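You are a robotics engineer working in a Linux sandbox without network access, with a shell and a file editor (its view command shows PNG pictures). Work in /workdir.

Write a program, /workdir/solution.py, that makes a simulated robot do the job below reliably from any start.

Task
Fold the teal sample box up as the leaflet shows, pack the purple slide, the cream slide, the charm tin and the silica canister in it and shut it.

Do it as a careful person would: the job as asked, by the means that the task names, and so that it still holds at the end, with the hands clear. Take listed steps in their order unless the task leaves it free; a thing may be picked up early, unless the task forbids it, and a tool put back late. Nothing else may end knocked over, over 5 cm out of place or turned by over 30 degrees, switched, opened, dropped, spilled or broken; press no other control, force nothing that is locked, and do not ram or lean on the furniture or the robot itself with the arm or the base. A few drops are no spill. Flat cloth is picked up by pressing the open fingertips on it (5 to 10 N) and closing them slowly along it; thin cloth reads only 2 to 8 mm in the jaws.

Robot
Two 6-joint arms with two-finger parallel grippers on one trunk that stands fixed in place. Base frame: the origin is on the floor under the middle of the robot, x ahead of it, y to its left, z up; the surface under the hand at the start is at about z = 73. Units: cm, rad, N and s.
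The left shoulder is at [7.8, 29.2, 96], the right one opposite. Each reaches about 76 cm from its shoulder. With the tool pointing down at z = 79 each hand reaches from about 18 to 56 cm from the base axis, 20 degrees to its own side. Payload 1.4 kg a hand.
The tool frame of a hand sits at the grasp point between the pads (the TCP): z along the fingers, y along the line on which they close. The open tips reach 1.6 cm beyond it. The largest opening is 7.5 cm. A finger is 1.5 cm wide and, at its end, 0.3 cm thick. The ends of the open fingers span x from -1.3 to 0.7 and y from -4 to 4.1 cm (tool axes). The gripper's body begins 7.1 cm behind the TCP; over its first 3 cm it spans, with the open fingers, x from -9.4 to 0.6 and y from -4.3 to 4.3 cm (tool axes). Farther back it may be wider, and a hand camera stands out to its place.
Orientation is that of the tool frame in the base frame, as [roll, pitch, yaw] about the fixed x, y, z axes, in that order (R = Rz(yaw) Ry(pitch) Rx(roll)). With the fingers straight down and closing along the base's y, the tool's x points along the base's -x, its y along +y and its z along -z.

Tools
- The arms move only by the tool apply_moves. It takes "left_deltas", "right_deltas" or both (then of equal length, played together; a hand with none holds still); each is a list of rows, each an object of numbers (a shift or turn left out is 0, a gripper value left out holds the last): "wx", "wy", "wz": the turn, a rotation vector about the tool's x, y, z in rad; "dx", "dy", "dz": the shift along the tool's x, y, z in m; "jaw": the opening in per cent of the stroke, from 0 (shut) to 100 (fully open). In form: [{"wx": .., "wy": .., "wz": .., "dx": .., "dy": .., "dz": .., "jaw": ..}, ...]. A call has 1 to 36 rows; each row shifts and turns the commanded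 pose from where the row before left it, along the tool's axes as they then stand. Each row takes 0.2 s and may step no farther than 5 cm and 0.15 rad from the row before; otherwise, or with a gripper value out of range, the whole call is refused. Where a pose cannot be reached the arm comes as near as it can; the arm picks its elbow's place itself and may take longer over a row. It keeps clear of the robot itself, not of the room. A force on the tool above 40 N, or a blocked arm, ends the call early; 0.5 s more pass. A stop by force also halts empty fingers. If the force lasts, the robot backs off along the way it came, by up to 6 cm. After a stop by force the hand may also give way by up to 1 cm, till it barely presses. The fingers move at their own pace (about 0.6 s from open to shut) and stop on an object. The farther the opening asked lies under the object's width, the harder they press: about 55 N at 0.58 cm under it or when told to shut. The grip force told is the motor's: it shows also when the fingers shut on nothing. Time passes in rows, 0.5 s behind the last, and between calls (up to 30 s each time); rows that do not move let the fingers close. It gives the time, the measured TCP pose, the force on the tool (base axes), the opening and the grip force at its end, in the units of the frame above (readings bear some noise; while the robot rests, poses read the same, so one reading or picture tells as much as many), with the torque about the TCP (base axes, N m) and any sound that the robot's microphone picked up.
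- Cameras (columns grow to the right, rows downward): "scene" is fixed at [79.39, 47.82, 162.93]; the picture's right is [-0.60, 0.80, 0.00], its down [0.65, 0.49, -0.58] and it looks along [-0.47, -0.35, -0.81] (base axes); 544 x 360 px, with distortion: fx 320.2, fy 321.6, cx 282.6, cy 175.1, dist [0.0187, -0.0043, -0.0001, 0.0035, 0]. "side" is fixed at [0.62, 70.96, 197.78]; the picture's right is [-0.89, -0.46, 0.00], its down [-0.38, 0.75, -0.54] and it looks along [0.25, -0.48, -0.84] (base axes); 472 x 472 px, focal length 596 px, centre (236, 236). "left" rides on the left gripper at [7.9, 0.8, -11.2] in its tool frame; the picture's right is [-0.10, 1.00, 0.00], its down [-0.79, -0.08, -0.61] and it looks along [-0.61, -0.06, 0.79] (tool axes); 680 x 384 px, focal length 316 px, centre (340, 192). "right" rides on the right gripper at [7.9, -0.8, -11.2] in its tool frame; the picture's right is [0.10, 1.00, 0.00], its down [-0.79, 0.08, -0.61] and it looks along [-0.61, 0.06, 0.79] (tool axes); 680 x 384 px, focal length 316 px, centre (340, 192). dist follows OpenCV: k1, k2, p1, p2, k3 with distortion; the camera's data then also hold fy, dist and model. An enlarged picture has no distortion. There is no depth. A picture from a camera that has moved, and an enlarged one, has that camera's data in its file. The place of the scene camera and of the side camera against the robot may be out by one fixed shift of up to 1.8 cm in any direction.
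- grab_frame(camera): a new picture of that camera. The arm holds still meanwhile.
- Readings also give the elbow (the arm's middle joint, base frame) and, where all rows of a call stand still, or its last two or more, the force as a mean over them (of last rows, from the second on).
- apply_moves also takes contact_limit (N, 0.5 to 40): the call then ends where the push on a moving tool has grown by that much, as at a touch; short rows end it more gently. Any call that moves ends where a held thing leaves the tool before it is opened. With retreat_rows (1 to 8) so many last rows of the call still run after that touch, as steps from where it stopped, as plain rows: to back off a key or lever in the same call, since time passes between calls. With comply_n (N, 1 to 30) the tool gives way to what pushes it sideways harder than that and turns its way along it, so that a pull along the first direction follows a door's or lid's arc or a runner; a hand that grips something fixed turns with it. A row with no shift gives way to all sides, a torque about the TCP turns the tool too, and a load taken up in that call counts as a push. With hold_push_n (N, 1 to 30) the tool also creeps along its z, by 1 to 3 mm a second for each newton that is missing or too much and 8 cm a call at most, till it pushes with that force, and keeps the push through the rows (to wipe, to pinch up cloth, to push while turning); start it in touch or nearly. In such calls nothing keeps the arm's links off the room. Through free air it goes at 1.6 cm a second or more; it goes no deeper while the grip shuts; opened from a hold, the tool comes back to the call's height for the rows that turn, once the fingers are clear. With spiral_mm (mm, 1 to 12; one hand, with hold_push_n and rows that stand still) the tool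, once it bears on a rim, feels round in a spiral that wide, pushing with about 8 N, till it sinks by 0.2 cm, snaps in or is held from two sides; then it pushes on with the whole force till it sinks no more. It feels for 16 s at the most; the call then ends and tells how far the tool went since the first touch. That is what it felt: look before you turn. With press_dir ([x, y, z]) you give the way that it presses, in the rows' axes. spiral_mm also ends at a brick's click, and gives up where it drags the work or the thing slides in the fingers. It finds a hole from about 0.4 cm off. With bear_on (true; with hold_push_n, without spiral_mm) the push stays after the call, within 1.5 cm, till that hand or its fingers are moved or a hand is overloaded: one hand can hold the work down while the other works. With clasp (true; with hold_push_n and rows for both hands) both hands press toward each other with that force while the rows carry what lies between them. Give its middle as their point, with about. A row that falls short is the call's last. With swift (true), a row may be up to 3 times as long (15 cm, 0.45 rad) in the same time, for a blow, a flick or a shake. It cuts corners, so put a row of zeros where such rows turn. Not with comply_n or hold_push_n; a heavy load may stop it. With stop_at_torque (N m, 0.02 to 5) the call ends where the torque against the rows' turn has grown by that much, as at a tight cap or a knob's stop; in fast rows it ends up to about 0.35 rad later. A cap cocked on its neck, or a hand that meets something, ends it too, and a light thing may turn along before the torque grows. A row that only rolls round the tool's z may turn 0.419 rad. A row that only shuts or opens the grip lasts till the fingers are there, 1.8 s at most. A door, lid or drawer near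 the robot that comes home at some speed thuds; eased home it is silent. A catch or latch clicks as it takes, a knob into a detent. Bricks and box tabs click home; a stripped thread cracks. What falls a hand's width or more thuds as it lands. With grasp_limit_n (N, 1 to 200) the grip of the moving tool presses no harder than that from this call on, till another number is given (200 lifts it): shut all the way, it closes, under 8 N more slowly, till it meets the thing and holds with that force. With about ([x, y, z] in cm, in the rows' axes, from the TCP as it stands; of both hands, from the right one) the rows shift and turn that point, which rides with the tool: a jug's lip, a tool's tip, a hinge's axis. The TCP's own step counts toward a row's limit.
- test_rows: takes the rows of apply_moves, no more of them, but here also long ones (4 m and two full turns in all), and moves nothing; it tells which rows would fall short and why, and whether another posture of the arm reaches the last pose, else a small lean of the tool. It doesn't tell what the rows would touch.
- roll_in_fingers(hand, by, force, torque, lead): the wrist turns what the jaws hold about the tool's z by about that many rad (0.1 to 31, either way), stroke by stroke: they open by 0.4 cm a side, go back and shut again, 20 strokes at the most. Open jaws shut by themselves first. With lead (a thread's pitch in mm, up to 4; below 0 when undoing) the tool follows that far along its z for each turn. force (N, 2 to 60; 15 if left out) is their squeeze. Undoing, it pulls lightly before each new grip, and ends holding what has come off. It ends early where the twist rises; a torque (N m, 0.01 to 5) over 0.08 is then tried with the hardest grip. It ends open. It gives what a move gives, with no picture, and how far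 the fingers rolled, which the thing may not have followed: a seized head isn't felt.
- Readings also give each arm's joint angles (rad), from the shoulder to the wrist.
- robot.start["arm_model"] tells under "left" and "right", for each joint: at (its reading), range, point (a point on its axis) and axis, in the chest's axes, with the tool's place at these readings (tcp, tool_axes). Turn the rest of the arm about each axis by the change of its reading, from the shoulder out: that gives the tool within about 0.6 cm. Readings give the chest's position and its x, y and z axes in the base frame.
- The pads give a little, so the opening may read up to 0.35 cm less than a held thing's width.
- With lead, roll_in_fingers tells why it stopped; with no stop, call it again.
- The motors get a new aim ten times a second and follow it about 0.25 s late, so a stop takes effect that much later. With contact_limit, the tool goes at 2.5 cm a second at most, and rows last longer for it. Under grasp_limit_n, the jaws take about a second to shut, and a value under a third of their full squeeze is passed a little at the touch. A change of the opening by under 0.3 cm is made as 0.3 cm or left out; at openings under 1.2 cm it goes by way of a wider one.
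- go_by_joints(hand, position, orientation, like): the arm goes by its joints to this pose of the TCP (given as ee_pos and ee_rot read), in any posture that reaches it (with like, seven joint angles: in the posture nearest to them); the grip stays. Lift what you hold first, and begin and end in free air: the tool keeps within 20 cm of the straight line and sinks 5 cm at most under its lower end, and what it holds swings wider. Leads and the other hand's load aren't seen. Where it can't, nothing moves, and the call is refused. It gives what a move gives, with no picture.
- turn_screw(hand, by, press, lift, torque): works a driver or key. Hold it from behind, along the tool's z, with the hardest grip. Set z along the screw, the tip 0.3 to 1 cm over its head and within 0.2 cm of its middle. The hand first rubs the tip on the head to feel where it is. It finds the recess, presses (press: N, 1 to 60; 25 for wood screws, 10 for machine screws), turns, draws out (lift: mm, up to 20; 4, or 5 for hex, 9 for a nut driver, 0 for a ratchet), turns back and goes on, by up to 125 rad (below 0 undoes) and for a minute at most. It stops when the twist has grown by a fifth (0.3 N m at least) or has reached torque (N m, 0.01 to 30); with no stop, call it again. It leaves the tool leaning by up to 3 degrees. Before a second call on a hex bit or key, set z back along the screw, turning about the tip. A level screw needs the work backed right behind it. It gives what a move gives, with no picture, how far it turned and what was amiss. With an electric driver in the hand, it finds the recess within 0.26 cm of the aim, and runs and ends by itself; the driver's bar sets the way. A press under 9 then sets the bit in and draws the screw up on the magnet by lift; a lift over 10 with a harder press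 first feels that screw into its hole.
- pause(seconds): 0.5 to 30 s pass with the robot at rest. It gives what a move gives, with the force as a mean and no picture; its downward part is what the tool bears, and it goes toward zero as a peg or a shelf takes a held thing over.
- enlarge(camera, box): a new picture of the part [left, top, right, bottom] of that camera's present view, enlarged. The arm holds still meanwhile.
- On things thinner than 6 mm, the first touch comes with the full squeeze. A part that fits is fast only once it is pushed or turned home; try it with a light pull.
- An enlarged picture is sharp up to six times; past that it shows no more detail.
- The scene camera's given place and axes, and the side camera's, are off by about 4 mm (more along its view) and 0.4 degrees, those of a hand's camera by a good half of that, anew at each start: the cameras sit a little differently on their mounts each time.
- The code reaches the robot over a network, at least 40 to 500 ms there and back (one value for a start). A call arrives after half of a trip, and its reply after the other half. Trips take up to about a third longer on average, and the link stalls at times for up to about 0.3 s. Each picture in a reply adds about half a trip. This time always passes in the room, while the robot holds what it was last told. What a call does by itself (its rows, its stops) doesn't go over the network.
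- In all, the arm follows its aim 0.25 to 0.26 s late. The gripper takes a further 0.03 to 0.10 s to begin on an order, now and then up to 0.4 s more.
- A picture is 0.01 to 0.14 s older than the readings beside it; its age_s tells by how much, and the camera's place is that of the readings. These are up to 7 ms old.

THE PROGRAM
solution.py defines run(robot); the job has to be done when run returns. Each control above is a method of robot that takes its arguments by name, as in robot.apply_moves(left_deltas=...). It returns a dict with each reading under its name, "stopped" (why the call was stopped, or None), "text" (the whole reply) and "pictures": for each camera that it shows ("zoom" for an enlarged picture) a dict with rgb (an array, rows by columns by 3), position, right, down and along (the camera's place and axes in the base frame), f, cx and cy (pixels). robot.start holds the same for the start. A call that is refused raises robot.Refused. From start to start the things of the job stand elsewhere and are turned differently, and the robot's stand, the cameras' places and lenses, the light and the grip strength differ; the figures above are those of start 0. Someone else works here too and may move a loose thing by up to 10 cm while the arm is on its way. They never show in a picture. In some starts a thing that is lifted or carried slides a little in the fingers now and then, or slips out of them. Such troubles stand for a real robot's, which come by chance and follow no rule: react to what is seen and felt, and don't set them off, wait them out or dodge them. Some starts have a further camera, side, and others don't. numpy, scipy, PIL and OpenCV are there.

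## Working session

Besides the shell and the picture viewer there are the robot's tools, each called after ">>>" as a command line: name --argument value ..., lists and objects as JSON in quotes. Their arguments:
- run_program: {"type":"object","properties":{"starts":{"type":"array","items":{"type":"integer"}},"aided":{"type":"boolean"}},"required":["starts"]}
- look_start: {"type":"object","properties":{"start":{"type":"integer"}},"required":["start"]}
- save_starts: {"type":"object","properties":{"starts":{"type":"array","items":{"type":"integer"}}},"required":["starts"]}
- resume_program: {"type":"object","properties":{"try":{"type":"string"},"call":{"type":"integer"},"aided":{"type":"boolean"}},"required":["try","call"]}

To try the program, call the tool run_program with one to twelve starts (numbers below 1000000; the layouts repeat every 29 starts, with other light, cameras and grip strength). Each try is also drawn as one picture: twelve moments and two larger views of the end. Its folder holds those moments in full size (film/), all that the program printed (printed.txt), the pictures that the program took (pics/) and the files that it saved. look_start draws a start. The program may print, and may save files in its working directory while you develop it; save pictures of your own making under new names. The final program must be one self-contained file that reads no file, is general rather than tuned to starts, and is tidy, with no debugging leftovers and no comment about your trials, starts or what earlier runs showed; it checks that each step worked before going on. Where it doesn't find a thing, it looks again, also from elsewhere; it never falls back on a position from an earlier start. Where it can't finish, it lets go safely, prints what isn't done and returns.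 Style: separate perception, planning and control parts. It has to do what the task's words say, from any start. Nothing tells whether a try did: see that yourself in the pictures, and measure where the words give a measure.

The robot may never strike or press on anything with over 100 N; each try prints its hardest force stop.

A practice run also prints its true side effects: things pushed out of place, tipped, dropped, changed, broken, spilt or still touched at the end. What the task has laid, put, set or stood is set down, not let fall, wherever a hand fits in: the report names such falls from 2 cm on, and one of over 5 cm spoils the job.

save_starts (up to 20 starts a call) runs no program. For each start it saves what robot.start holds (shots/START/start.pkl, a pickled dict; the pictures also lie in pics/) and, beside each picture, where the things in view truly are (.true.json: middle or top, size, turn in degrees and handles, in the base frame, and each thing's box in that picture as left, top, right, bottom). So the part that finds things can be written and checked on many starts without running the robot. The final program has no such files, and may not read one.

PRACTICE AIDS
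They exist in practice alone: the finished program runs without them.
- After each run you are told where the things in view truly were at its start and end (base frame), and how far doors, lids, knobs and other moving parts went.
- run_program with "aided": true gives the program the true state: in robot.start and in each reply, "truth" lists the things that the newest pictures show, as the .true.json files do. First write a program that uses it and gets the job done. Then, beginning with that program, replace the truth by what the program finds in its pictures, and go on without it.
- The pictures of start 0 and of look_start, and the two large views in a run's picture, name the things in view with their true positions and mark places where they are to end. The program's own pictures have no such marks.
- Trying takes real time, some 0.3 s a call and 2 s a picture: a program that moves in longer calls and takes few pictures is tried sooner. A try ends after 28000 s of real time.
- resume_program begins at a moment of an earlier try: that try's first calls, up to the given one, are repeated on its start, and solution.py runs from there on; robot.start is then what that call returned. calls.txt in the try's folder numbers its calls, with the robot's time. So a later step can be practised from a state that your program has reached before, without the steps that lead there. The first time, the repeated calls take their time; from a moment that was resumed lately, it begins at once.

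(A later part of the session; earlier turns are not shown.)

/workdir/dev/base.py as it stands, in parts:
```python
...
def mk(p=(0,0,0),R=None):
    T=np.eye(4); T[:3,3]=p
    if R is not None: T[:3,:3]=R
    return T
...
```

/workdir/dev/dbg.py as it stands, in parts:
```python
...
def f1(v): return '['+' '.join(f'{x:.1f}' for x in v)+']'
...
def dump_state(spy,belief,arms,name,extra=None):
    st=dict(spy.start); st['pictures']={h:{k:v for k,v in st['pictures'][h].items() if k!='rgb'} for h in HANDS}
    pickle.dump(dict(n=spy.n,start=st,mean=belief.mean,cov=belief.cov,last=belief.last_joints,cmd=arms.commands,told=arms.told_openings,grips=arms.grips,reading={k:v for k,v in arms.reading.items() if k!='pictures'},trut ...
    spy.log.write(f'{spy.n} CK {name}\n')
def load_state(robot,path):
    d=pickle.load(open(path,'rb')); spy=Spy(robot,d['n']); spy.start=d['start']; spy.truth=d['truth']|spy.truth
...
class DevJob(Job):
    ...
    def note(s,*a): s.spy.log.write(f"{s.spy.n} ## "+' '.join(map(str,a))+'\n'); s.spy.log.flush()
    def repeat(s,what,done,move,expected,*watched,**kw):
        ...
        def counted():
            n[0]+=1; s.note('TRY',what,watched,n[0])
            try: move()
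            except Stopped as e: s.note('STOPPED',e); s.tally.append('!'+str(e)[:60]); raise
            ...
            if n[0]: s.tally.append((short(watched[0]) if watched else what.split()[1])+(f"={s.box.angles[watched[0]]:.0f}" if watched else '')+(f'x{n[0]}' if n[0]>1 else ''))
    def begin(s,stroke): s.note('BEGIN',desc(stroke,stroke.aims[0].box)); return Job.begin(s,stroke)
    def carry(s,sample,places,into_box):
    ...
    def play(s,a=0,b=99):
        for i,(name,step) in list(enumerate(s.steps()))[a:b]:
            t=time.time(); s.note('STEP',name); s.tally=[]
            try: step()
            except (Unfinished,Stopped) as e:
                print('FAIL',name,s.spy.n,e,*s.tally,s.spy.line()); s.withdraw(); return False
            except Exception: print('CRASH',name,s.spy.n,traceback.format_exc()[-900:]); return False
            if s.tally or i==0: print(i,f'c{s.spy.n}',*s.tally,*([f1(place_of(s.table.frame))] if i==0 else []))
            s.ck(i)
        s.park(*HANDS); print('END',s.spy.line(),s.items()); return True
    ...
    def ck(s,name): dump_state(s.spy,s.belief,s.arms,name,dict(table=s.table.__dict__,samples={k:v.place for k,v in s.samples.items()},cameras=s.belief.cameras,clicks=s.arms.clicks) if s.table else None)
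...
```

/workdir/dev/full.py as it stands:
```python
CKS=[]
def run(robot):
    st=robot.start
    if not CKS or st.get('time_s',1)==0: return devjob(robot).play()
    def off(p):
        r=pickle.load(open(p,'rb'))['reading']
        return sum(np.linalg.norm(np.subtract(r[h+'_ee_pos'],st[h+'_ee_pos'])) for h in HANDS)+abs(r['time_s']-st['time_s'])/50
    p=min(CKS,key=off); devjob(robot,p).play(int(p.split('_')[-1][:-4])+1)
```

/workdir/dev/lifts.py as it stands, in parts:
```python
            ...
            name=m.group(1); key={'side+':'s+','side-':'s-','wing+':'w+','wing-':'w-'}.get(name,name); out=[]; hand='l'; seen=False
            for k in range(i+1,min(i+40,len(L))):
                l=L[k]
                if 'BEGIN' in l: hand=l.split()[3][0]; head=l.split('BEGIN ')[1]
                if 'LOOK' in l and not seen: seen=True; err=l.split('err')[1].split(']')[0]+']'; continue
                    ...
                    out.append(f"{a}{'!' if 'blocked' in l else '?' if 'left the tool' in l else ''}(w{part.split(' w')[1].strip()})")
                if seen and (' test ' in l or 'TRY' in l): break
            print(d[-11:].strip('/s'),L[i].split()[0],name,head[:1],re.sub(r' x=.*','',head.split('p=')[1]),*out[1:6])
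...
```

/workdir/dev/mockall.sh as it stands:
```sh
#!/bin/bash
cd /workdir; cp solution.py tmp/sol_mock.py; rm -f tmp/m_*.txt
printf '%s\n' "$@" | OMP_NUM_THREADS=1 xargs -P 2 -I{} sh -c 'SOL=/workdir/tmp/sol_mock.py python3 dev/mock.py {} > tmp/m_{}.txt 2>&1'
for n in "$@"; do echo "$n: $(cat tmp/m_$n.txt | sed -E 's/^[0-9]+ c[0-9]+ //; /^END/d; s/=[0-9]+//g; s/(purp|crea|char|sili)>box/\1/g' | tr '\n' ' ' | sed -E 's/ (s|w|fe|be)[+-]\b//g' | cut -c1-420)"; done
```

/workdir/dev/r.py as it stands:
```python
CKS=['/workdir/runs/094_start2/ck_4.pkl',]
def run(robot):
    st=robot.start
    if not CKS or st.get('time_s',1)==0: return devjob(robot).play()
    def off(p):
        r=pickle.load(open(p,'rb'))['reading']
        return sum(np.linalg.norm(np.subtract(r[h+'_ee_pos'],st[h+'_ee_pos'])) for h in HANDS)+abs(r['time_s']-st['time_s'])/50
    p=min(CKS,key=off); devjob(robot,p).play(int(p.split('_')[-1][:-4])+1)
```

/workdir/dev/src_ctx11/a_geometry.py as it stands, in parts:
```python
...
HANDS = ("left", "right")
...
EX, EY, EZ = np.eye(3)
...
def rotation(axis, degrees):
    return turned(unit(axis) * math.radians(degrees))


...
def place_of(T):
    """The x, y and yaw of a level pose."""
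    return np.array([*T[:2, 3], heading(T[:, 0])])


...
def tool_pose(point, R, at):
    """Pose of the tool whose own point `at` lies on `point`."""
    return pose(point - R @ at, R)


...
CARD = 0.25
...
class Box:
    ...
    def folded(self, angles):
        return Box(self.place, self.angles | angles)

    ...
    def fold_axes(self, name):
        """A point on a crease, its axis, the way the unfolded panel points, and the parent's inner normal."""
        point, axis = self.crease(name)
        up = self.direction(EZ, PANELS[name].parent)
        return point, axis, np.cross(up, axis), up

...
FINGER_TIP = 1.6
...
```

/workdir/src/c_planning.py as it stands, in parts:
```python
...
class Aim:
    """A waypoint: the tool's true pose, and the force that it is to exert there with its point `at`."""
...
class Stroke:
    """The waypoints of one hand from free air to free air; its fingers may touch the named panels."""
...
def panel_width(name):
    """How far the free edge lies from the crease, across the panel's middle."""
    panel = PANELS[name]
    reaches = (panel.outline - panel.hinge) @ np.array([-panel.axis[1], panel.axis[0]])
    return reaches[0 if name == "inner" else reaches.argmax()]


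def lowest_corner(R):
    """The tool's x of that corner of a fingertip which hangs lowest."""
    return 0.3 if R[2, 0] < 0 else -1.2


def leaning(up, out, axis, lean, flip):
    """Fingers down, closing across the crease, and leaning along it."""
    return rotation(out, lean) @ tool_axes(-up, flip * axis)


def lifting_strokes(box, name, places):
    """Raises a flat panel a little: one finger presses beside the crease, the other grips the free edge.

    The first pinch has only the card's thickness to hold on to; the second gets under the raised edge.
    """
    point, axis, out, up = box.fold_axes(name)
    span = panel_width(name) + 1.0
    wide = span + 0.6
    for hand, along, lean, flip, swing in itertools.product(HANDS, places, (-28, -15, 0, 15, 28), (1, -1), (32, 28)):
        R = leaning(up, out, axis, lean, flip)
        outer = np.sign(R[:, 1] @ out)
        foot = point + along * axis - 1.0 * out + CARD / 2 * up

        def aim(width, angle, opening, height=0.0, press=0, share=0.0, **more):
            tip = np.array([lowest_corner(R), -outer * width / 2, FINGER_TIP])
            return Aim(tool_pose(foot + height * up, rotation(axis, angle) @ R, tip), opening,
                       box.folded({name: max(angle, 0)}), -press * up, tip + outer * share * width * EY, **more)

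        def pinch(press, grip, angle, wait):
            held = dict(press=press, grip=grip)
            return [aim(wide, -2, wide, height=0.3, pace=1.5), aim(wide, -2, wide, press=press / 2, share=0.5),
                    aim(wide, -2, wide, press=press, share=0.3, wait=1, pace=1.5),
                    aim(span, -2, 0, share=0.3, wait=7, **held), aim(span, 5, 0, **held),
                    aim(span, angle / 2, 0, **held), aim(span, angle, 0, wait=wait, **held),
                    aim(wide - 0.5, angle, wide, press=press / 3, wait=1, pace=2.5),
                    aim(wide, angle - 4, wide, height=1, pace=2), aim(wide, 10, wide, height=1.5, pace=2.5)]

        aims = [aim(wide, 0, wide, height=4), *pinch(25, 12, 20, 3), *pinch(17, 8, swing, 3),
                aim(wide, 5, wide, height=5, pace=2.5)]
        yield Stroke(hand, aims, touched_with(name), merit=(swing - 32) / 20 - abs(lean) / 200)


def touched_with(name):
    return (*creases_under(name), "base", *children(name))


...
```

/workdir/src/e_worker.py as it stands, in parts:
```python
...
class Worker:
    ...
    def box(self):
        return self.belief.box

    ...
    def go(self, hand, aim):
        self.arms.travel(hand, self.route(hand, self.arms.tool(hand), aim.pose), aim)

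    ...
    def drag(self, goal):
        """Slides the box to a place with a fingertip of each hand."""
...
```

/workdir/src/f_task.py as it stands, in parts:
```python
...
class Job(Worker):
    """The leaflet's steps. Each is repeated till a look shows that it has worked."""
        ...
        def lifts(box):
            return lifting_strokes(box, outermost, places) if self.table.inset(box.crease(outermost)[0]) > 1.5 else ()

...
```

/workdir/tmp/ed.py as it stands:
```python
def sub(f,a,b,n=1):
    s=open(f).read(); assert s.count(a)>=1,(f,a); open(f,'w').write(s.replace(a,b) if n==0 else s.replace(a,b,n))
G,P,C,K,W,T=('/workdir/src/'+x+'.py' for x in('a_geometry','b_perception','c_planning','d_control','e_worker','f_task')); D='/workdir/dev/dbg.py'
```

>>> run_program --starts '[1,3,9,2]' --aided true

```text
start 1: the program ran to its end; ended at 708 s after 296 calls; force stops 0; side effects: none; picture: runs/097_start1/film.png
truly, at the start (base frame, cm): teal sample box middle [41.2, 4.8, 73.1], turned 161.0 degrees; purple slide middle [39.0, 35.6, 75.2], turned -84.0 degrees; teal sample box inside top [41.1, 4.6, 73.3], turned 161.0 degrees; cream slide middle [63.1, 36.7, 75.2], turned -53.0 degrees; charm tin middle [31.9, -32.4, 74.1], turned 32.0 degrees; silica canister middle [56.2, -42.4, 74.5], turned -149.0 degrees; teal sample box lid middle [34.3, -14.8, 73.1], turned to -0.0 degrees (shut 90.0, open 0.0); teal sample box right lid wing middle [22.5, -11.0, 73.1], turned to 0.0 degrees (shut 90.0, open 0.0); teal sample box right front ear middle [31.7, 18.9, 73.1], turned to -0.0 degrees (shut 90.0, open 0.0); teal sample box back wall middle [37.7, -5.3, 73.1], turned to -0.0 degrees (shut 90.0, open 0.0); teal sample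 box right side middle [28.3, 9.3, 73.1], turned to 0.0 degrees (shut 90.0, open 0.0); teal sample box lid flap middle [31.1, -23.9, 73.1], turned to -0.0 degrees (shut 90.0, open 0.0); teal sample box right back ear middle [24.9, -0.4, 73.1], turned to 0.0 degrees (shut 90.0, open 0.0); teal sample box front wall middle [44.7, 14.8, 73.1], turned to -0.0 degrees (shut 90.0, open 0.0); teal sample box left lid wing middle [45.9, -19.3, 73.1], turned to 0.0 degrees (shut 90.0, open 0.0); teal sample box wall top middle [45.8, 17.9, 73.1], turned to -0.0 degrees (shut 90.0, open 0.0)
truly, at the end (base frame, cm): teal sample box middle [39.6, 4.0, 73.2], turned 173.0 degrees; purple slide middle [39.4, 43.7, 75.2], turned -93.0 degrees; teal sample box inside top [39.6, 3.9, 73.3], turned 173.0 degrees; cream slide middle [63.1, 36.7, 75.2], turned -53.0 degrees; charm tin middle [32.0, -37.5, 74.1], turned 32.0 degrees; silica canister middle [56.2, -42.4, 74.5], turned -149.0 degrees; teal sample box lid flap middle [35.7, -26.1, 73.2], turned to 0.1 degrees (shut 90.0, open 0.0); teal sample box inner wall middle [41.8, 21.1, 73.2], turned to 0.0 degrees (shut 90.0, open 0.0); teal sample box wall top middle [41.4, 17.8, 73.2], turned to -0.1 degrees (shut 90.0, open 0.0); teal sample box right front ear middle [27.4, 16.0, 73.2], turned to 0.1 degrees (shut 90.0, open 0.0); teal sample box front wall middle [40.9, 14.6, 73.2], turned to 0.0 degrees (shut 90.0, open 0.0); teal sample box lid middle [36.9, -16.5, 73.1], turned to 0.0 degrees (shut 90.0, open 0.0); teal sample box right lid wing middle [24.5, -15.3, 73.2], turned to 0.3 degrees (shut 90.0, open 0.0); teal sample box left lid wing middle [49.2, -18.4, 73.2], turned to 0.3 degrees (shut 90.0, open 0.0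); teal sample box right side middle [26.1, 5.8, 73.2], turned to 0.0 degrees (shut 90.0, open 0.0); gift tray middle [45.0, 65.0, 74.1], turned -90.0 degrees
truly, parts that move: teal sample box lid turns from 90 (shut) to 0 (open) degrees: -0 at the start, -0.1 to 0.1 on the way, 0 at the end; teal sample box right lid wing turns from 90 (shut) to 0 (open) degrees: 0 at the start, 0 to 0.4 on the way, 0.3 at the end; teal sample box right front ear turns from 90 (shut) to 0 (open) degrees: -0 at the start, -0 to 0.1 on the way, 0.1 at the end; teal sample box back wall turns from 90 (shut) to 0 (open) degrees: -0 at the start, -0.1 to 0.1 on the way, -0 at the end; teal sample box right side turns from 90 (shut) to 0 (open) degrees: 0 at the start, 0 to 12.6 on the way, 0 at the end; teal sample box lid flap turns from 90 (shut) to 0 (open) degrees: -0 at the start, -0 to 12.5 on the way, 0.1 at the end; teal sample box right back ear turns from 90 (shut) to 0 (open) degrees: 0 at the start, 0 to 0.4 on the way, 0.4 at the end; teal sample box front wall turns from 90 (shut) to 0 (open) degrees: -0 at the start, -0 to 0.2 on the way, 0 at the end
side- x41 l z=[0.03 0.00 -1.00] x=[-0.00  12(7.2,7.2) 11(7.0,7.0) 11(6.9,6.8) 11(7.1,7.1)
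side- x40 l z=[0.03 0.47 -0.88] x=[0.02  13(7.3,7.0) 0(7.1,4.1) 12(7.1,6.6) 12(6.9,6.8)
wing- x40 r z=[0.03 0.01 -1.00] x=[0.00  13(6.3,6.2) 0(5.4,2.7) 13(5.9,5.8) 13(6.0,5.9)
wing- x40 r z=[0.03 0.01 -1.00] x=[0.00  14(6.3,6.3) 0(6.2,4.4) 0(6.2,4.0) 0(5.8,4.4)
side+ x39 r z=[-0.03 -0.00 -1.00] x=[-0.00 11(6.8,6.8) 11(6.7,6.6) 11(6.7,6.7) 0(7.2,2.8)
side+ x38 r z=[-0.03 -0.26 -0.97] x=[-0. 0(7.2,5.3) 10(7.0,6.6) 11(7.0,6.5) 13(6.6,6.5)
flap x38 r z=[0.00 -0.03 -1.00] x=[1.00  12(5.7,5.7) 12(5.5,5.4) 12(5.4,5.4) 0(5.6,1.7)
flap x38 r z=[-0.26 -0.03 -0.97] x=[0.9 12(5.8,5.7) 12(5.4,5.4) 12(5.5,5.5) 12(5.5,5.4)

start 3: the program ran to its end; ended at 762 s after 306 calls; force stops 0; side effects: none; picture: runs/097_start3/film.png
truly, at the start (base frame, cm): teal sample box middle [34.2, -10.7, 73.1], turned 26.0 degrees; purple slide middle [32.2, 28.2, 75.2], turned 69.0 degrees; teal sample box inside top [34.1, -10.6, 73.3], turned 26.0 degrees; cream slide middle [51.5, 25.4, 75.2], turned -46.0 degrees; charm tin middle [25.0, -33.8, 74.1], turned 148.0 degrees; silica canister middle [42.8, -41.1, 74.5], turned 19.0 degrees; teal sample box front wall middle [38.8, -20.3, 73.1], turned to -0.0 degrees (shut 90.0, open 0.0); teal sample box wall top middle [40.2, -23.3, 73.1], turned to -0.0 degrees (shut 90.0, open 0.0); teal sample box inner wall middle [41.6, -26.2, 73.1], turned to -0.0 degrees (shut 90.0, open 0.0); teal sample box left front ear middle [26.4, -25.9, 73.1], turned to -0.0 degrees (shut 90.0, open 0.0); teal sample box lid middle [25.2, 7.9, 73.1], turned to -0.0 degrees (shut 90.0, open 0.0); teal sample box left side middle [21.9, -16.6, 73.1], turned to 0.0 degrees (shut 90.0, open 0.0); teal sample box back wall middle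 [29.6, -1.2, 73.1], turned to -0.0 degrees (shut 90.0, open 0.0); teal sample box lid flap middle [21.0, 16.6, 73.1], turned to 0.0 degrees (shut 90.0, open 0.0); teal sample box right lid wing middle [36.3, 13.6, 73.1], turned to 0.0 degrees (shut 90.0, open 0.0); teal sample box right front ear middle [50.9, -14.1, 73.1], turned to -0.0 degrees (shut 90.0, open 0.0)
truly, at the end (base frame, cm): teal sample box middle [40.0, -6.2, 73.2], turned 2.0 degrees; purple slide middle [31.8, 36.2, 75.2], turned 90.0 degrees; teal sample box inside top [40.0, -6.0, 73.3], turned 2.0 degrees; cream slide middle [49.6, 36.4, 75.2], turned -121.0 degrees; charm tin middle [25.0, -33.8, 74.1], turned 148.0 degrees; silica canister middle [42.8, -41.1, 74.5], turned 19.0 degrees; teal sample box lid flap middle [38.7, 24.2, 73.2], turned to 0.1 degrees (shut 90.0, open 0.0); teal sample box inner wall middle [40.7, -23.3, 73.2], turned to 0.1 degrees (shut 90.0, open 0.0); teal sample box left front ear middle [26.8, -17.0, 73.2], turned to 0.2 degrees (shut 90.0, open 0.0); teal sample box wall top middle [40.6, -20.1, 73.2], turned to -0.1 degrees (shut 90.0, open 0.0); teal sample box left lid wing middle [26.7, 14.3, 73.2], turned to 0.3 degrees (shut 90.0, open 0.0); teal sample box front wall middle [40.4, -16.8, 73.2], turned to 0.0 degrees (shut 90.0, open 0.0); teal sample box lid middle [39.1, 14.5, 73.1], turned to 0.0 degrees (shut 90.0, open 0.0); gift tray middle [40.0, 60.0, 74.1], turned -90.0 degrees; folded teal t-shirt middle [46.3, 59.9, 74.4], turned -91.0 degrees; teal sample box left side middle [26.4, -6.8, 73.2], turned to 0.0 degrees (shut 90.0, open 0.0)
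truly, parts that move: teal sample box front wall turns from 90 (shut) to 0 (open) degrees: -0 at the start, -0 to 0.2 on the way, 0 at the end; teal sample box wall top turns from 90 (shut) to 0 (open) degrees: -0 at the start, -0.1 to -0 on the way, -0.1 at the end; teal sample box inner wall turns from 90 (shut) to 0 (open) degrees: -0 at the start, -0 to 0.1 on the way, 0.1 at the end; teal sample box left front ear turns from 90 (shut) to 0 (open) degrees: -0 at the start, -0 to 0.2 on the way, 0.2 at the end; teal sample box lid turns from 90 (shut) to 0 (open) degrees: -0 at the start, -0.1 to 0.1 on the way, 0 at the end; teal sample box left side turns from 90 (shut) to 0 (open) degrees: 0 at the start, 0 to 12.1 on the way, 0 at the end; teal sample box back wall turns from 90 (shut) to 0 (open) degrees: -0 at the start, -0.1 to 0.1 on the way, -0 at the end; teal sample box lid flap turns from 90 (shut) to 0 (open) degrees: 0 at the start, 0 to 13.1 on the way, 0.1 at the end
side+ x39 r z=[-0.03 0.00 -1.00] x=[0.00 12(6.8,6.6) 12(6.5,6.5) 12(6.5,6.5) 12(6.4,6.3)
side+ x39 r z=[-0.03 0.26 -0.97] x=[-0.0 13(7.2,7.1) 12(6.9,6.8) 13(6.9,6.8) 13(6.9,6.8)
wing+ x39 l z=[-0.03 0.00 -1.00] x=[-0.00  14(6.3,6.2) 13(6.0,5.9) 13(5.8,5.8) 12(5.9,5.8)
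wing+ x39 l z=[-0.03 0.01 -1.00] x=[-0.00 14(6.3,6.2) 0(5.8,4.3) 13(5.9,5.9) 14(5.9,5.9)
side- x41 l z=[0.03 0.00 -1.00] x=[-0.00 1 11(7.0,6.8) 11(6.3,6.3) 11(6.7,6.7) 12(6.7,6.6)
side- x41 r z=[0.03 -0.26 -0.97] x=[-0. 12(6.8,6.6) 11(6.4,6.3) 12(6.4,6.4) 11(6.4,5.8)
flap x41 l z=[0.00 -0.03 -1.00] x=[-1.00  13(6.0,6.0) 12(5.4,5.4) 12(5.8,5.7) 12(5.6,5.6)
flap x41 l z=[0.26 -0.03 -0.97] x=[-0.97 13(5.9,5.9) 12(5.6,5.6) 12(5.6,5.6) 12(5.6,5.3)

start 9: the program ran to its end; ended at 765 s after 300 calls; force stops 0; side effects: none; picture: runs/097_start9/film.png
truly, at the start (base frame, cm): teal sample box middle [50.0, 12.4, 73.1], turned 172.0 degrees; purple slide middle [37.5, 38.5, 75.2], turned -16.0 degrees; teal sample box inside top [50.0, 12.3, 73.3], turned 172.0 degrees; cream slide middle [55.8, 45.2, 75.2], turned -7.0 degrees; charm tin middle [53.7, -26.7, 74.1], turned 125.0 degrees; silica canister middle [32.2, -26.6, 74.5], turned 161.0 degrees; teal sample box right lid wing middle [34.8, -6.7, 73.1], turned to 0.0 degrees (shut 90.0, open 0.0); teal sample box right back ear middle [35.1, 4.1, 73.1], turned to 0.0 degrees (shut 90.0, open 0.0); teal sample box right side middle [36.5, 14.3, 73.1], turned to 0.0 degrees (shut 90.0, open 0.0); teal sample box right front ear middle [37.9, 24.5, 73.1], turned to -0.0 degrees (shut 90.0, open 0.0); teal sample box lid middle [47.1, -8.1, 73.1], turned to -0.0 degrees (shut 90.0, open 0.0); teal sample box lid flap middle [45.8, -17.6, 73.1], turned to -0.0 degrees (shut 90.0, open 0.0); teal sample box back wall middle [48.5, 1.9, 73.1], turned to -0.0 degrees (shut 90.0, open 0.0); teal sample box front wall middle [51.4, 23.0, 73.1], turned to -0.0 degrees (shut 90.0, open 0.0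); teal sample box wall top middle [51.9, 26.2, 73.1], turned to -0.0 degrees (shut 90.0, open 0.0); teal sample box inner wall middle [52.3, 29.4, 73.1], turned to -0.0 degrees (shut 90.0, open 0.0)
truly, at the end (base frame, cm): teal sample box middle [41.8, 5.1, 73.2], turned 178.0 degrees; purple slide middle [39.3, 47.8, 75.2], turned 29.0 degrees; teal sample box inside top [41.8, 5.0, 73.3], turned 178.0 degrees; cream slide middle [55.8, 45.2, 75.2], turned -7.0 degrees; charm tin middle [48.2, -36.2, 74.1], turned 125.0 degrees; silica canister middle [36.0, -35.9, 74.5], turned 161.0 degrees; teal sample box lid flap middle [40.7, -25.2, 73.2], turned to 0.1 degrees (shut 90.0, open 0.0); teal sample box inner wall middle [42.4, 22.3, 73.2], turned to 0.0 degrees (shut 90.0, open 0.0); teal sample box right front ear middle [28.5, 15.9, 73.2], turned to 0.2 degrees (shut 90.0, open 0.0); teal sample box right lid wing middle [28.6, -15.5, 73.2], turned to 0.3 degrees (shut 90.0, open 0.0); teal sample box wall top middle [42.3, 19.1, 73.2], turned to -0.1 degrees (shut 90.0, open 0.0); teal sample box lid middle [41.1, -15.6, 73.1], turned to 0.0 degrees (shut 90.0, open 0.0); teal sample box front wall middle [42.1, 15.8, 73.2], turned to 0.1 degrees (shut 90.0, open 0.0); teal sample box right side middle [28.2, 5.6, 73.2], turned to 0.1 degrees (shut 90.0, open 0.0); teal sample box left lid wing middle [53.5, -16.3, 73.2], turned to 0.3 degrees (shut 90.0, open 0.0); teal sample box right back ear middle [27.8, -4.6, 73.2], turned to 0.5 degrees (shut 90.0, open 0.0)
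truly, parts that move: teal sample box right lid wing turns from 90 (shut) to 0 (open) degrees: 0 at the start, 0 to 0.3 on the way, 0.3 at the end; teal sample box right back ear turns from 90 (shut) to 0 (open) degrees: 0 at the start, 0 to 0.5 on the way, 0.5 at the end; teal sample box right side turns from 90 (shut) to 0 (open) degrees: 0 at the start, 0 to 13.3 on the way, 0.1 at the end; teal sample box right front ear turns from 90 (shut) to 0 (open) degrees: -0 at the start, -0 to 0.2 on the way, 0.2 at the end; teal sample box lid turns from 90 (shut) to 0 (open) degrees: -0 at the start, -0.1 to 0.1 on the way, 0 at the end; teal sample box lid flap turns from 90 (shut) to 0 (open) degrees: -0 at the start, -0 to 12.9 on the way, 0.1 at the end; teal sample box back wall turns from 90 (shut) to 0 (open) degrees: -0 at the start, -0.1 to 0.1 on the way, -0 at the end; teal sample box front wall turns from 90 (shut) to 0 (open) degrees: -0 at the start, -0 to 0.3 on the way, 0.1 at the end
side- x41 l z=[0.03 -0.00 -1.00] x=[0.00 13(6.8,6.7) 12(6.5,6.5) 12(6.5,6.5) 0(6.7,5.4)
side- x41 l z=[0.03 0.47 -0.88] x=[0.02  13(7.0,7.0) 12(6.7,6.7) 12(6.8,6.5) 13(6.7,6.6)
wing- x42 r z=[0.03 0.00 -1.00] x=[0.00  14(6.2,6.1) 13(5.8,5.7) 13(6.0,5.9) 13(6.0,5.9)
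wing- x42 r z=[0.03 -0.26 -0.97] x=[0.0 14(6.3,6.2) 13(6.0,5.9) 13(6.2,6.0) 13(6.1,5.8)
side+ x41 r z=[-0.03 0.00 -1.00] x=[0.00 1 12(6.8,6.7) 12(6.3,6.3) 13(6.5,6.4) 13(6.5,6.4)
side+ x41 l z=[-0.03 0.00 -1.00] x=[0.00 - 13(6.8,6.8) 12(6.4,6.3) 0(6.4,4.4) 11(6.4,6.3)
flap x41 r z=[-0.00 -0.03 -1.00] x=[1.00 13(6.0,5.9) 12(5.7,5.7) 12(5.7,5.7) 12(5.6,5.5)
flap x41 r z=[-0.26 -0.03 -0.97] x=[0.9 13(6.0,5.8) 12(5.7,5.4) 12(5.5,5.5) 12(5.5,5.5)

start 2: the program ran to its end; ended at 724 s after 296 calls; force stops 0; side effects: none; picture: runs/097_start2/film.png
truly, at the start (base frame, cm): teal sample box middle [40.6, 3.1, 73.1], turned 144.0 degrees; purple slide middle [34.3, 33.4, 75.2], turned -147.0 degrees; teal sample box inside top [40.5, 3.0, 73.3], turned 144.0 degrees; cream slide middle [53.7, 33.9, 75.2], turned 83.0 degrees; charm tin middle [46.5, -37.5, 74.1], turned -114.0 degrees; silica canister middle [40.7, -39.0, 74.5], turned -165.0 degrees; teal sample box left lid wing middle [38.4, -21.2, 73.1], turned to 0.0 degrees (shut 90.0, open 0.0); teal sample box lid middle [28.5, -13.7, 73.1], turned to -0.0 degrees (shut 90.0, open 0.0); teal sample box left back ear middle [45.7, -13.2, 73.1], turned to 0.0 degrees (shut 90.0, open 0.0); teal sample box back wall middle [34.4, -5.5, 73.1], turned to -0.0 degrees (shut 90.0, open 0.0); teal sample box right side middle [29.6, 11.1, 73.1], turned to 0.0 degrees (shut 90.0, open 0.0); teal sample box lid flap middle [22.9, -21.5, 73.1], turned to -0.0 degrees (shut 90.0, open 0.0); teal sample box right front ear middle [35.6, 19.4, 73.1], turned to -0.0 degrees (shut 90.0, open 0.0); teal sample box right back ear middle [23.6, 2.8, 73.1], turned to 0.0 degrees (shut 90.0, open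 0.0); teal sample box front wall middle [46.9, 11.7, 73.1], turned to -0.0 degrees (shut 90.0, open 0.0); teal sample box left side middle [51.7, -4.9, 73.1], turned to 0.0 degrees (shut 90.0, open 0.0)
truly, at the end (base frame, cm): teal sample box middle [40.8, 6.1, 73.2], turned 176.0 degrees; purple slide middle [36.1, 44.9, 75.2], turned -92.0 degrees; teal sample box inside top [40.8, 5.9, 73.3], turned 176.0 degrees; cream slide middle [53.8, 39.2, 75.2], turned 30.0 degrees; charm tin middle [46.5, -37.5, 74.1], turned -114.0 degrees; silica canister middle [40.7, -39.0, 74.5], turned -165.0 degrees; teal sample box lid flap middle [38.8, -24.2, 73.2], turned to 0.1 degrees (shut 90.0, open 0.0); teal sample box inner wall middle [42.0, 23.2, 73.2], turned to 0.0 degrees (shut 90.0, open 0.0); teal sample box right front ear middle [27.9, 17.3, 73.2], turned to 0.1 degrees (shut 90.0, open 0.0); teal sample box wall top middle [41.8, 20.0, 73.2], turned to -0.1 degrees (shut 90.0, open 0.0); teal sample box right lid wing middle [27.0, -14.1, 73.2], turned to 0.3 degrees (shut 90.0, open 0.0); teal sample box front wall middle [41.5, 16.7, 73.2], turned to 0.0 degrees (shut 90.0, open 0.0); teal sample box lid middle [39.5, -14.6, 73.1], turned to 0.0 degrees (shut 90.0, open 0.0); teal sample box left lid wing middle [51.9, -15.7, 73.2], turned to 0.3 degrees (shut 90.0, open 0.0); teal sample box right side middle [27.3, 7.0, 73.2], turned to 0.0 degrees (shut 90.0, open 0.0); gift tray middle [45.0, 65.0, 74.1], turned -90.0 degrees
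truly, parts that move: teal sample box left lid wing turns from 90 (shut) to 0 (open) degrees: 0 at the start, 0 to 14.2 on the way, 0.3 at the end; teal sample box lid turns from 90 (shut) to 0 (open) degrees: -0 at the start, -0.1 to 0.1 on the way, 0 at the end; teal sample box left back ear turns from 90 (shut) to 0 (open) degrees: 0 at the start, 0 to 0.3 on the way, 0.2 at the end; teal sample box back wall turns from 90 (shut) to 0 (open) degrees: -0 at the start, -0.1 to 0.1 on the way, -0 at the end; teal sample box right side turns from 90 (shut) to 0 (open) degrees: 0 at the start, 0 to 11.9 on the way, 0 at the end; teal sample box lid flap turns from 90 (shut) to 0 (open) degrees: -0 at the start, -0 to 13.4 on the way, 0.1 at the end; teal sample box right front ear turns from 90 (shut) to 0 (open) degrees: -0 at the start, -0 to 0.1 on the way, 0.1 at the end; teal sample box right back ear turns from 90 (shut) to 0 (open) degrees: 0 at the start, 0 to 0.4 on the way, 0.3 at the end
side- x41 l z=[0.03 0.00 -1.00] x=[-0.00 13(7.1,6.9) 12(6.5,6.4) 0(6.5,5.3) 12(6.5,6.5)
side- x41 l z=[0.03 0.47 -0.88] x=[0.02  12(6.7,6.7) 12(6.7,6.5) 12(6.7,6.1) 12(6.5,6.5)
wing- x41 r z=[0.03 0.00 -1.00] x=[-0.00 14(6.3,6.2) 12(6.1,5.8) 13(6.1,5.9) 0(6.1,1.6)
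wing- x41 r z=[0.03 0.00 -1.00] x=[-0.00 14(6.3,6.2) 14(5.9,5.8) 13(6.0,5.9) 13(5.8,5.8)
side+ x40 l z=[-0.03 -0.00 -1.00] x=[-0.0 12(6.5,6.5) 12(6.5,6.4) 12(6.3,6.3) 12(6.4,6.4)
side+ x40 l z=[-0.03 -0.26 -0.97] x=[0.01 12(6.7,6.6) 12(6.6,6.6) 12(6.5,6.4) 12(6.4,6.4)
flap x40 r z=[-0.00 -0.03 -1.00] x=[1.00 13(6.1,6.0) 13(5.7,5.6) 12(5.7,5.7) 12(5.7,5.6)
flap x40 r z=[-0.26 -0.03 -0.97] x=[0.9 13(5.9,5.9) 12(5.7,5.6) 13(5.7,5.7) 12(5.6,5.4)
```

```bash
cd /workdir && cat > tmp/e1.py <<'EOF'
exec(open('/workdir/tmp/ed.py').read())
s=open(C).read()
a=s.index('def lifting_strokes'); b=s.index('def touched_with')
s=s[:a]+'''def lifting_strokes(box, name, places):
    """Raises a flat panel a little: one finger presses beside the crease, the other grips the free edge.

    Press and grip are eased as the hand leans over, to spare the wrist.
    """
    point, axis, out, up = box.fold_axes(name)
    span = panel_width(name) + 1.0
    wide, swings = span + 0.6, (44, 38) if name == "inner" else (33, 29)
    for hand, along, lean, flip, swing in itertools.product(HANDS, places, (-28, -15, 0, 15, 28), (1, -1), swings):
        R = leaning(up, out, axis, lean, flip)
        outer = np.sign(R[:, 1] @ out)
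        foot = point + along * axis - 1.0 * out + CARD / 2 * up

        def aim(width, angle, opening, height=0.0, press=0, share=0.0, **more):
            tip = np.array([lowest_corner(R), -outer * width / 2, FINGER_TIP])
            return Aim(tool_pose(foot + height * up, rotation(axis, angle) @ R, tip), opening,
                       box.folded({name: max(angle, 0)}), -press * up, tip + outer * share * width * EY, **more)

        aims = [aim(wide, 0, wide, height=4), aim(wide, -2, wide, height=0.3, pace=1.5), aim(wide, -2, wide, press=12, share=0.5),
                aim(wide, -2, wide, press=25, share=0.3, wait=1, pace=1.5), aim(span, -2, 0, press=25, share=0.3, wait=7, grip=12),
                aim(span, 5, 0, press=25, grip=12), aim(span, 12, 0, press=23, grip=12),
                aim(span, 20, 0, press=20, grip=9), aim(span, swing, 0, press=17, wait=3, grip=9),
                aim(wide - 0.5, swing, wide, press=6, wait=1, pace=2.5), aim(wide, swing - 4, wide, height=1, pace=2),
                aim(wide, 10, wide, height=1.5, pace=2.5), aim(wide, 5, wide, height=5, pace=2.5)]
        yield Stroke(hand, aims, touched_with(name), merit=(swing - swings[0]) / 20 - abs(lean) / 200)


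'''+s[b:]
open(C,'w').write(s)
sub(D,"            n[0]+=1; s.note('TRY',what,watched,n[0])","            n[0]+=1; s.note('TRY',what,watched,n[0]); s.ck(f'c{s.spy.n}_{getattr(s,\"step\",1)-1}')")
sub(D,"t=time.time(); s.note('STEP',name); s.tally=[]","t=time.time(); s.note('STEP',name); s.tally=[]; s.step=i")
sub(D,"    def begin(s,stroke):","    def drag(s,goal): s.note('DRAG',f1(place_of(s.box.place)),f1(goal)); Job.drag(s,goal)\n    def begin(s,stroke):")
sub(D,"    spy.log.write(f'{spy.n} CK {name}\\n')","    if name!=str(name) or name[0]!='c': spy.log.write(f'{spy.n} CK {name}\\n')")
sub('/workdir/dev/lifts.py',"if 'BEGIN' in l: hand=l.split()[3][0]; head=l.split('BEGIN ')[1]","if 'BEGIN' in l: hand=l.split()[3][0]; head=l.split('BEGIN ')[1]; out=[]; seen=False")
sub('/workdir/dev/lifts.py',"if seen and (' test ' in l or 'TRY' in l): break","if seen and (' test ' in l or 'TRY' in l) and 'p=[' in head and abs(float(head.split('p=[')[1].split()[2])-1.8)<.15 and len(out)>3 and out[0][-5:]!='w0.0)': break")
sub('/workdir/dev/lifts.py',"min(i+40,len(L))","min(i+150,len(L))")
EOF
python3 tmp/e1.py; cat > dev/go.sh <<'EOF'
#!/bin/bash
# go.sh [RUN_START:STEP | RUN_START:cCALL ...]: dev build that runs from the start, or resumes from whichever of these checkpoints matches
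cd /workdir; l=""
for a in "$@"; do r=${a%%_*}; s=${a#*_}; d=/workdir/runs/$(printf %03d $r)_start${s%%:*}; k=${a##*:}; f=$(ls $d/ck_$k.pkl $d/ck_${k}_*.pkl 2>/dev/null | head -1); l="$l'$f',"; echo $f $(grep " CK $k\$" $d/log.txt); done
sed "s#^CKS=.*#CKS=[$l]#" dev/full.py > dev/r.py; ./mk.sh dev/r.py
EOF
cat dev/mock_more.py; dev/go.sh; time dev/mockall.sh 0 7 3 11
```

```text
def m_survey(s):
    st=s.spy.start; s.belief.forget(s.belief.slots['place'],(.1,.1,.1),s.spy.place()); vs=[]
    for c,p in st['pictures'].items():
        if 'rgb' not in p: continue
        v=View(c,p,s.arms.joints,s.arms.openings); hide_arms(v,s.belief); vs.append(v)
    for x in SAMPLES:
        t=s.spy.truth[x.name]; s.samples[x.name]=x.at([*t['centre'][:2],t['yaw']*x.is_slide])
    s.table=Table(vs,np.vstack([t.cloud() for t in (s.box,*s.samples.values())]))
    s.table.free=CELLS[(s.table.inset(CELLS)>0)&~cells_near(s.table.obstacles,2)&(CELLS[...,1]<62)]
DevJob.survey=m_survey
DevJob.sighted=lambda s,views,sample: sample
_drag=Worker.drag
def m_drag(s,goal): _drag(s,goal); s.belief.forget(s.belief.slots['place'],(.1,.1,.1),goal)
DevJob.drag=m_drag
DevJob.holds_something=lambda s,h: s.arms.told_openings[h]==0
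_seat=seating_strokes
_make=Worker.make
def m_make(s,strokes): _make(s,strokes); s.arms.clicks=2
DevJob.make=m_make
DevJob.ck=lambda s,n: None
def m_note(s,*a):
    if a[0] in('BEGIN','GRASP'):
        m=float(a[1].split('m=')[1].split()[0])
        if m<-1.2: s.tally.append(f'[{m:.1f}]')
    s.spy.log.write(' '.join(map(str,a))+'\n')
DevJob.note=m_note
0: [17.5 -60.0 0.0] purp>table box s- s- box s+ s+ fe+ be+ fe- box be- s+ s- inner front s+ s- front tabs w- w- box w+ w+ flap flap back purp [-2.0] crea char sili lid lid mock 0 rows 5917 125s 
7: [34.9 -45.7 0.5] crea>table box s- [-1.5] s- box s+ s+ fe+ be+ box fe- be- s+ s- inner front s+ s- front tabs w- w- box w+ w+ flap flap back purp [-1.8] crea char [-1.4] sili lid lid mock 7 rows 6207 114s 
3: [19.0 -62.3 0.5] purp>table crea>table box s+ s+ box s- s- fe- be- fe+ be+ s+ s- inner front box s+ s- front tabs w+ w+ w- box w- flap flap back purp (no way) purp>table purp crea char sili lid lid mock 3 rows 6259 127s 
11: [32.6 -47.3 -0.5] char>table [-1.2] box s- s- box s+ s+ fe+ be+ box fe- be- s+ s- inner front s+ s- front tabs w- w- box w+ w+ flap flap back purp FAIL packing the cream slide 485 a hand cannot get there crea (no way) crea>table (no way) [49.9 10.1 158.0]  mock 11 rows 5232 119s 
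real	4m5.600s
user	8m4.057s
sys	0m0.309s
```

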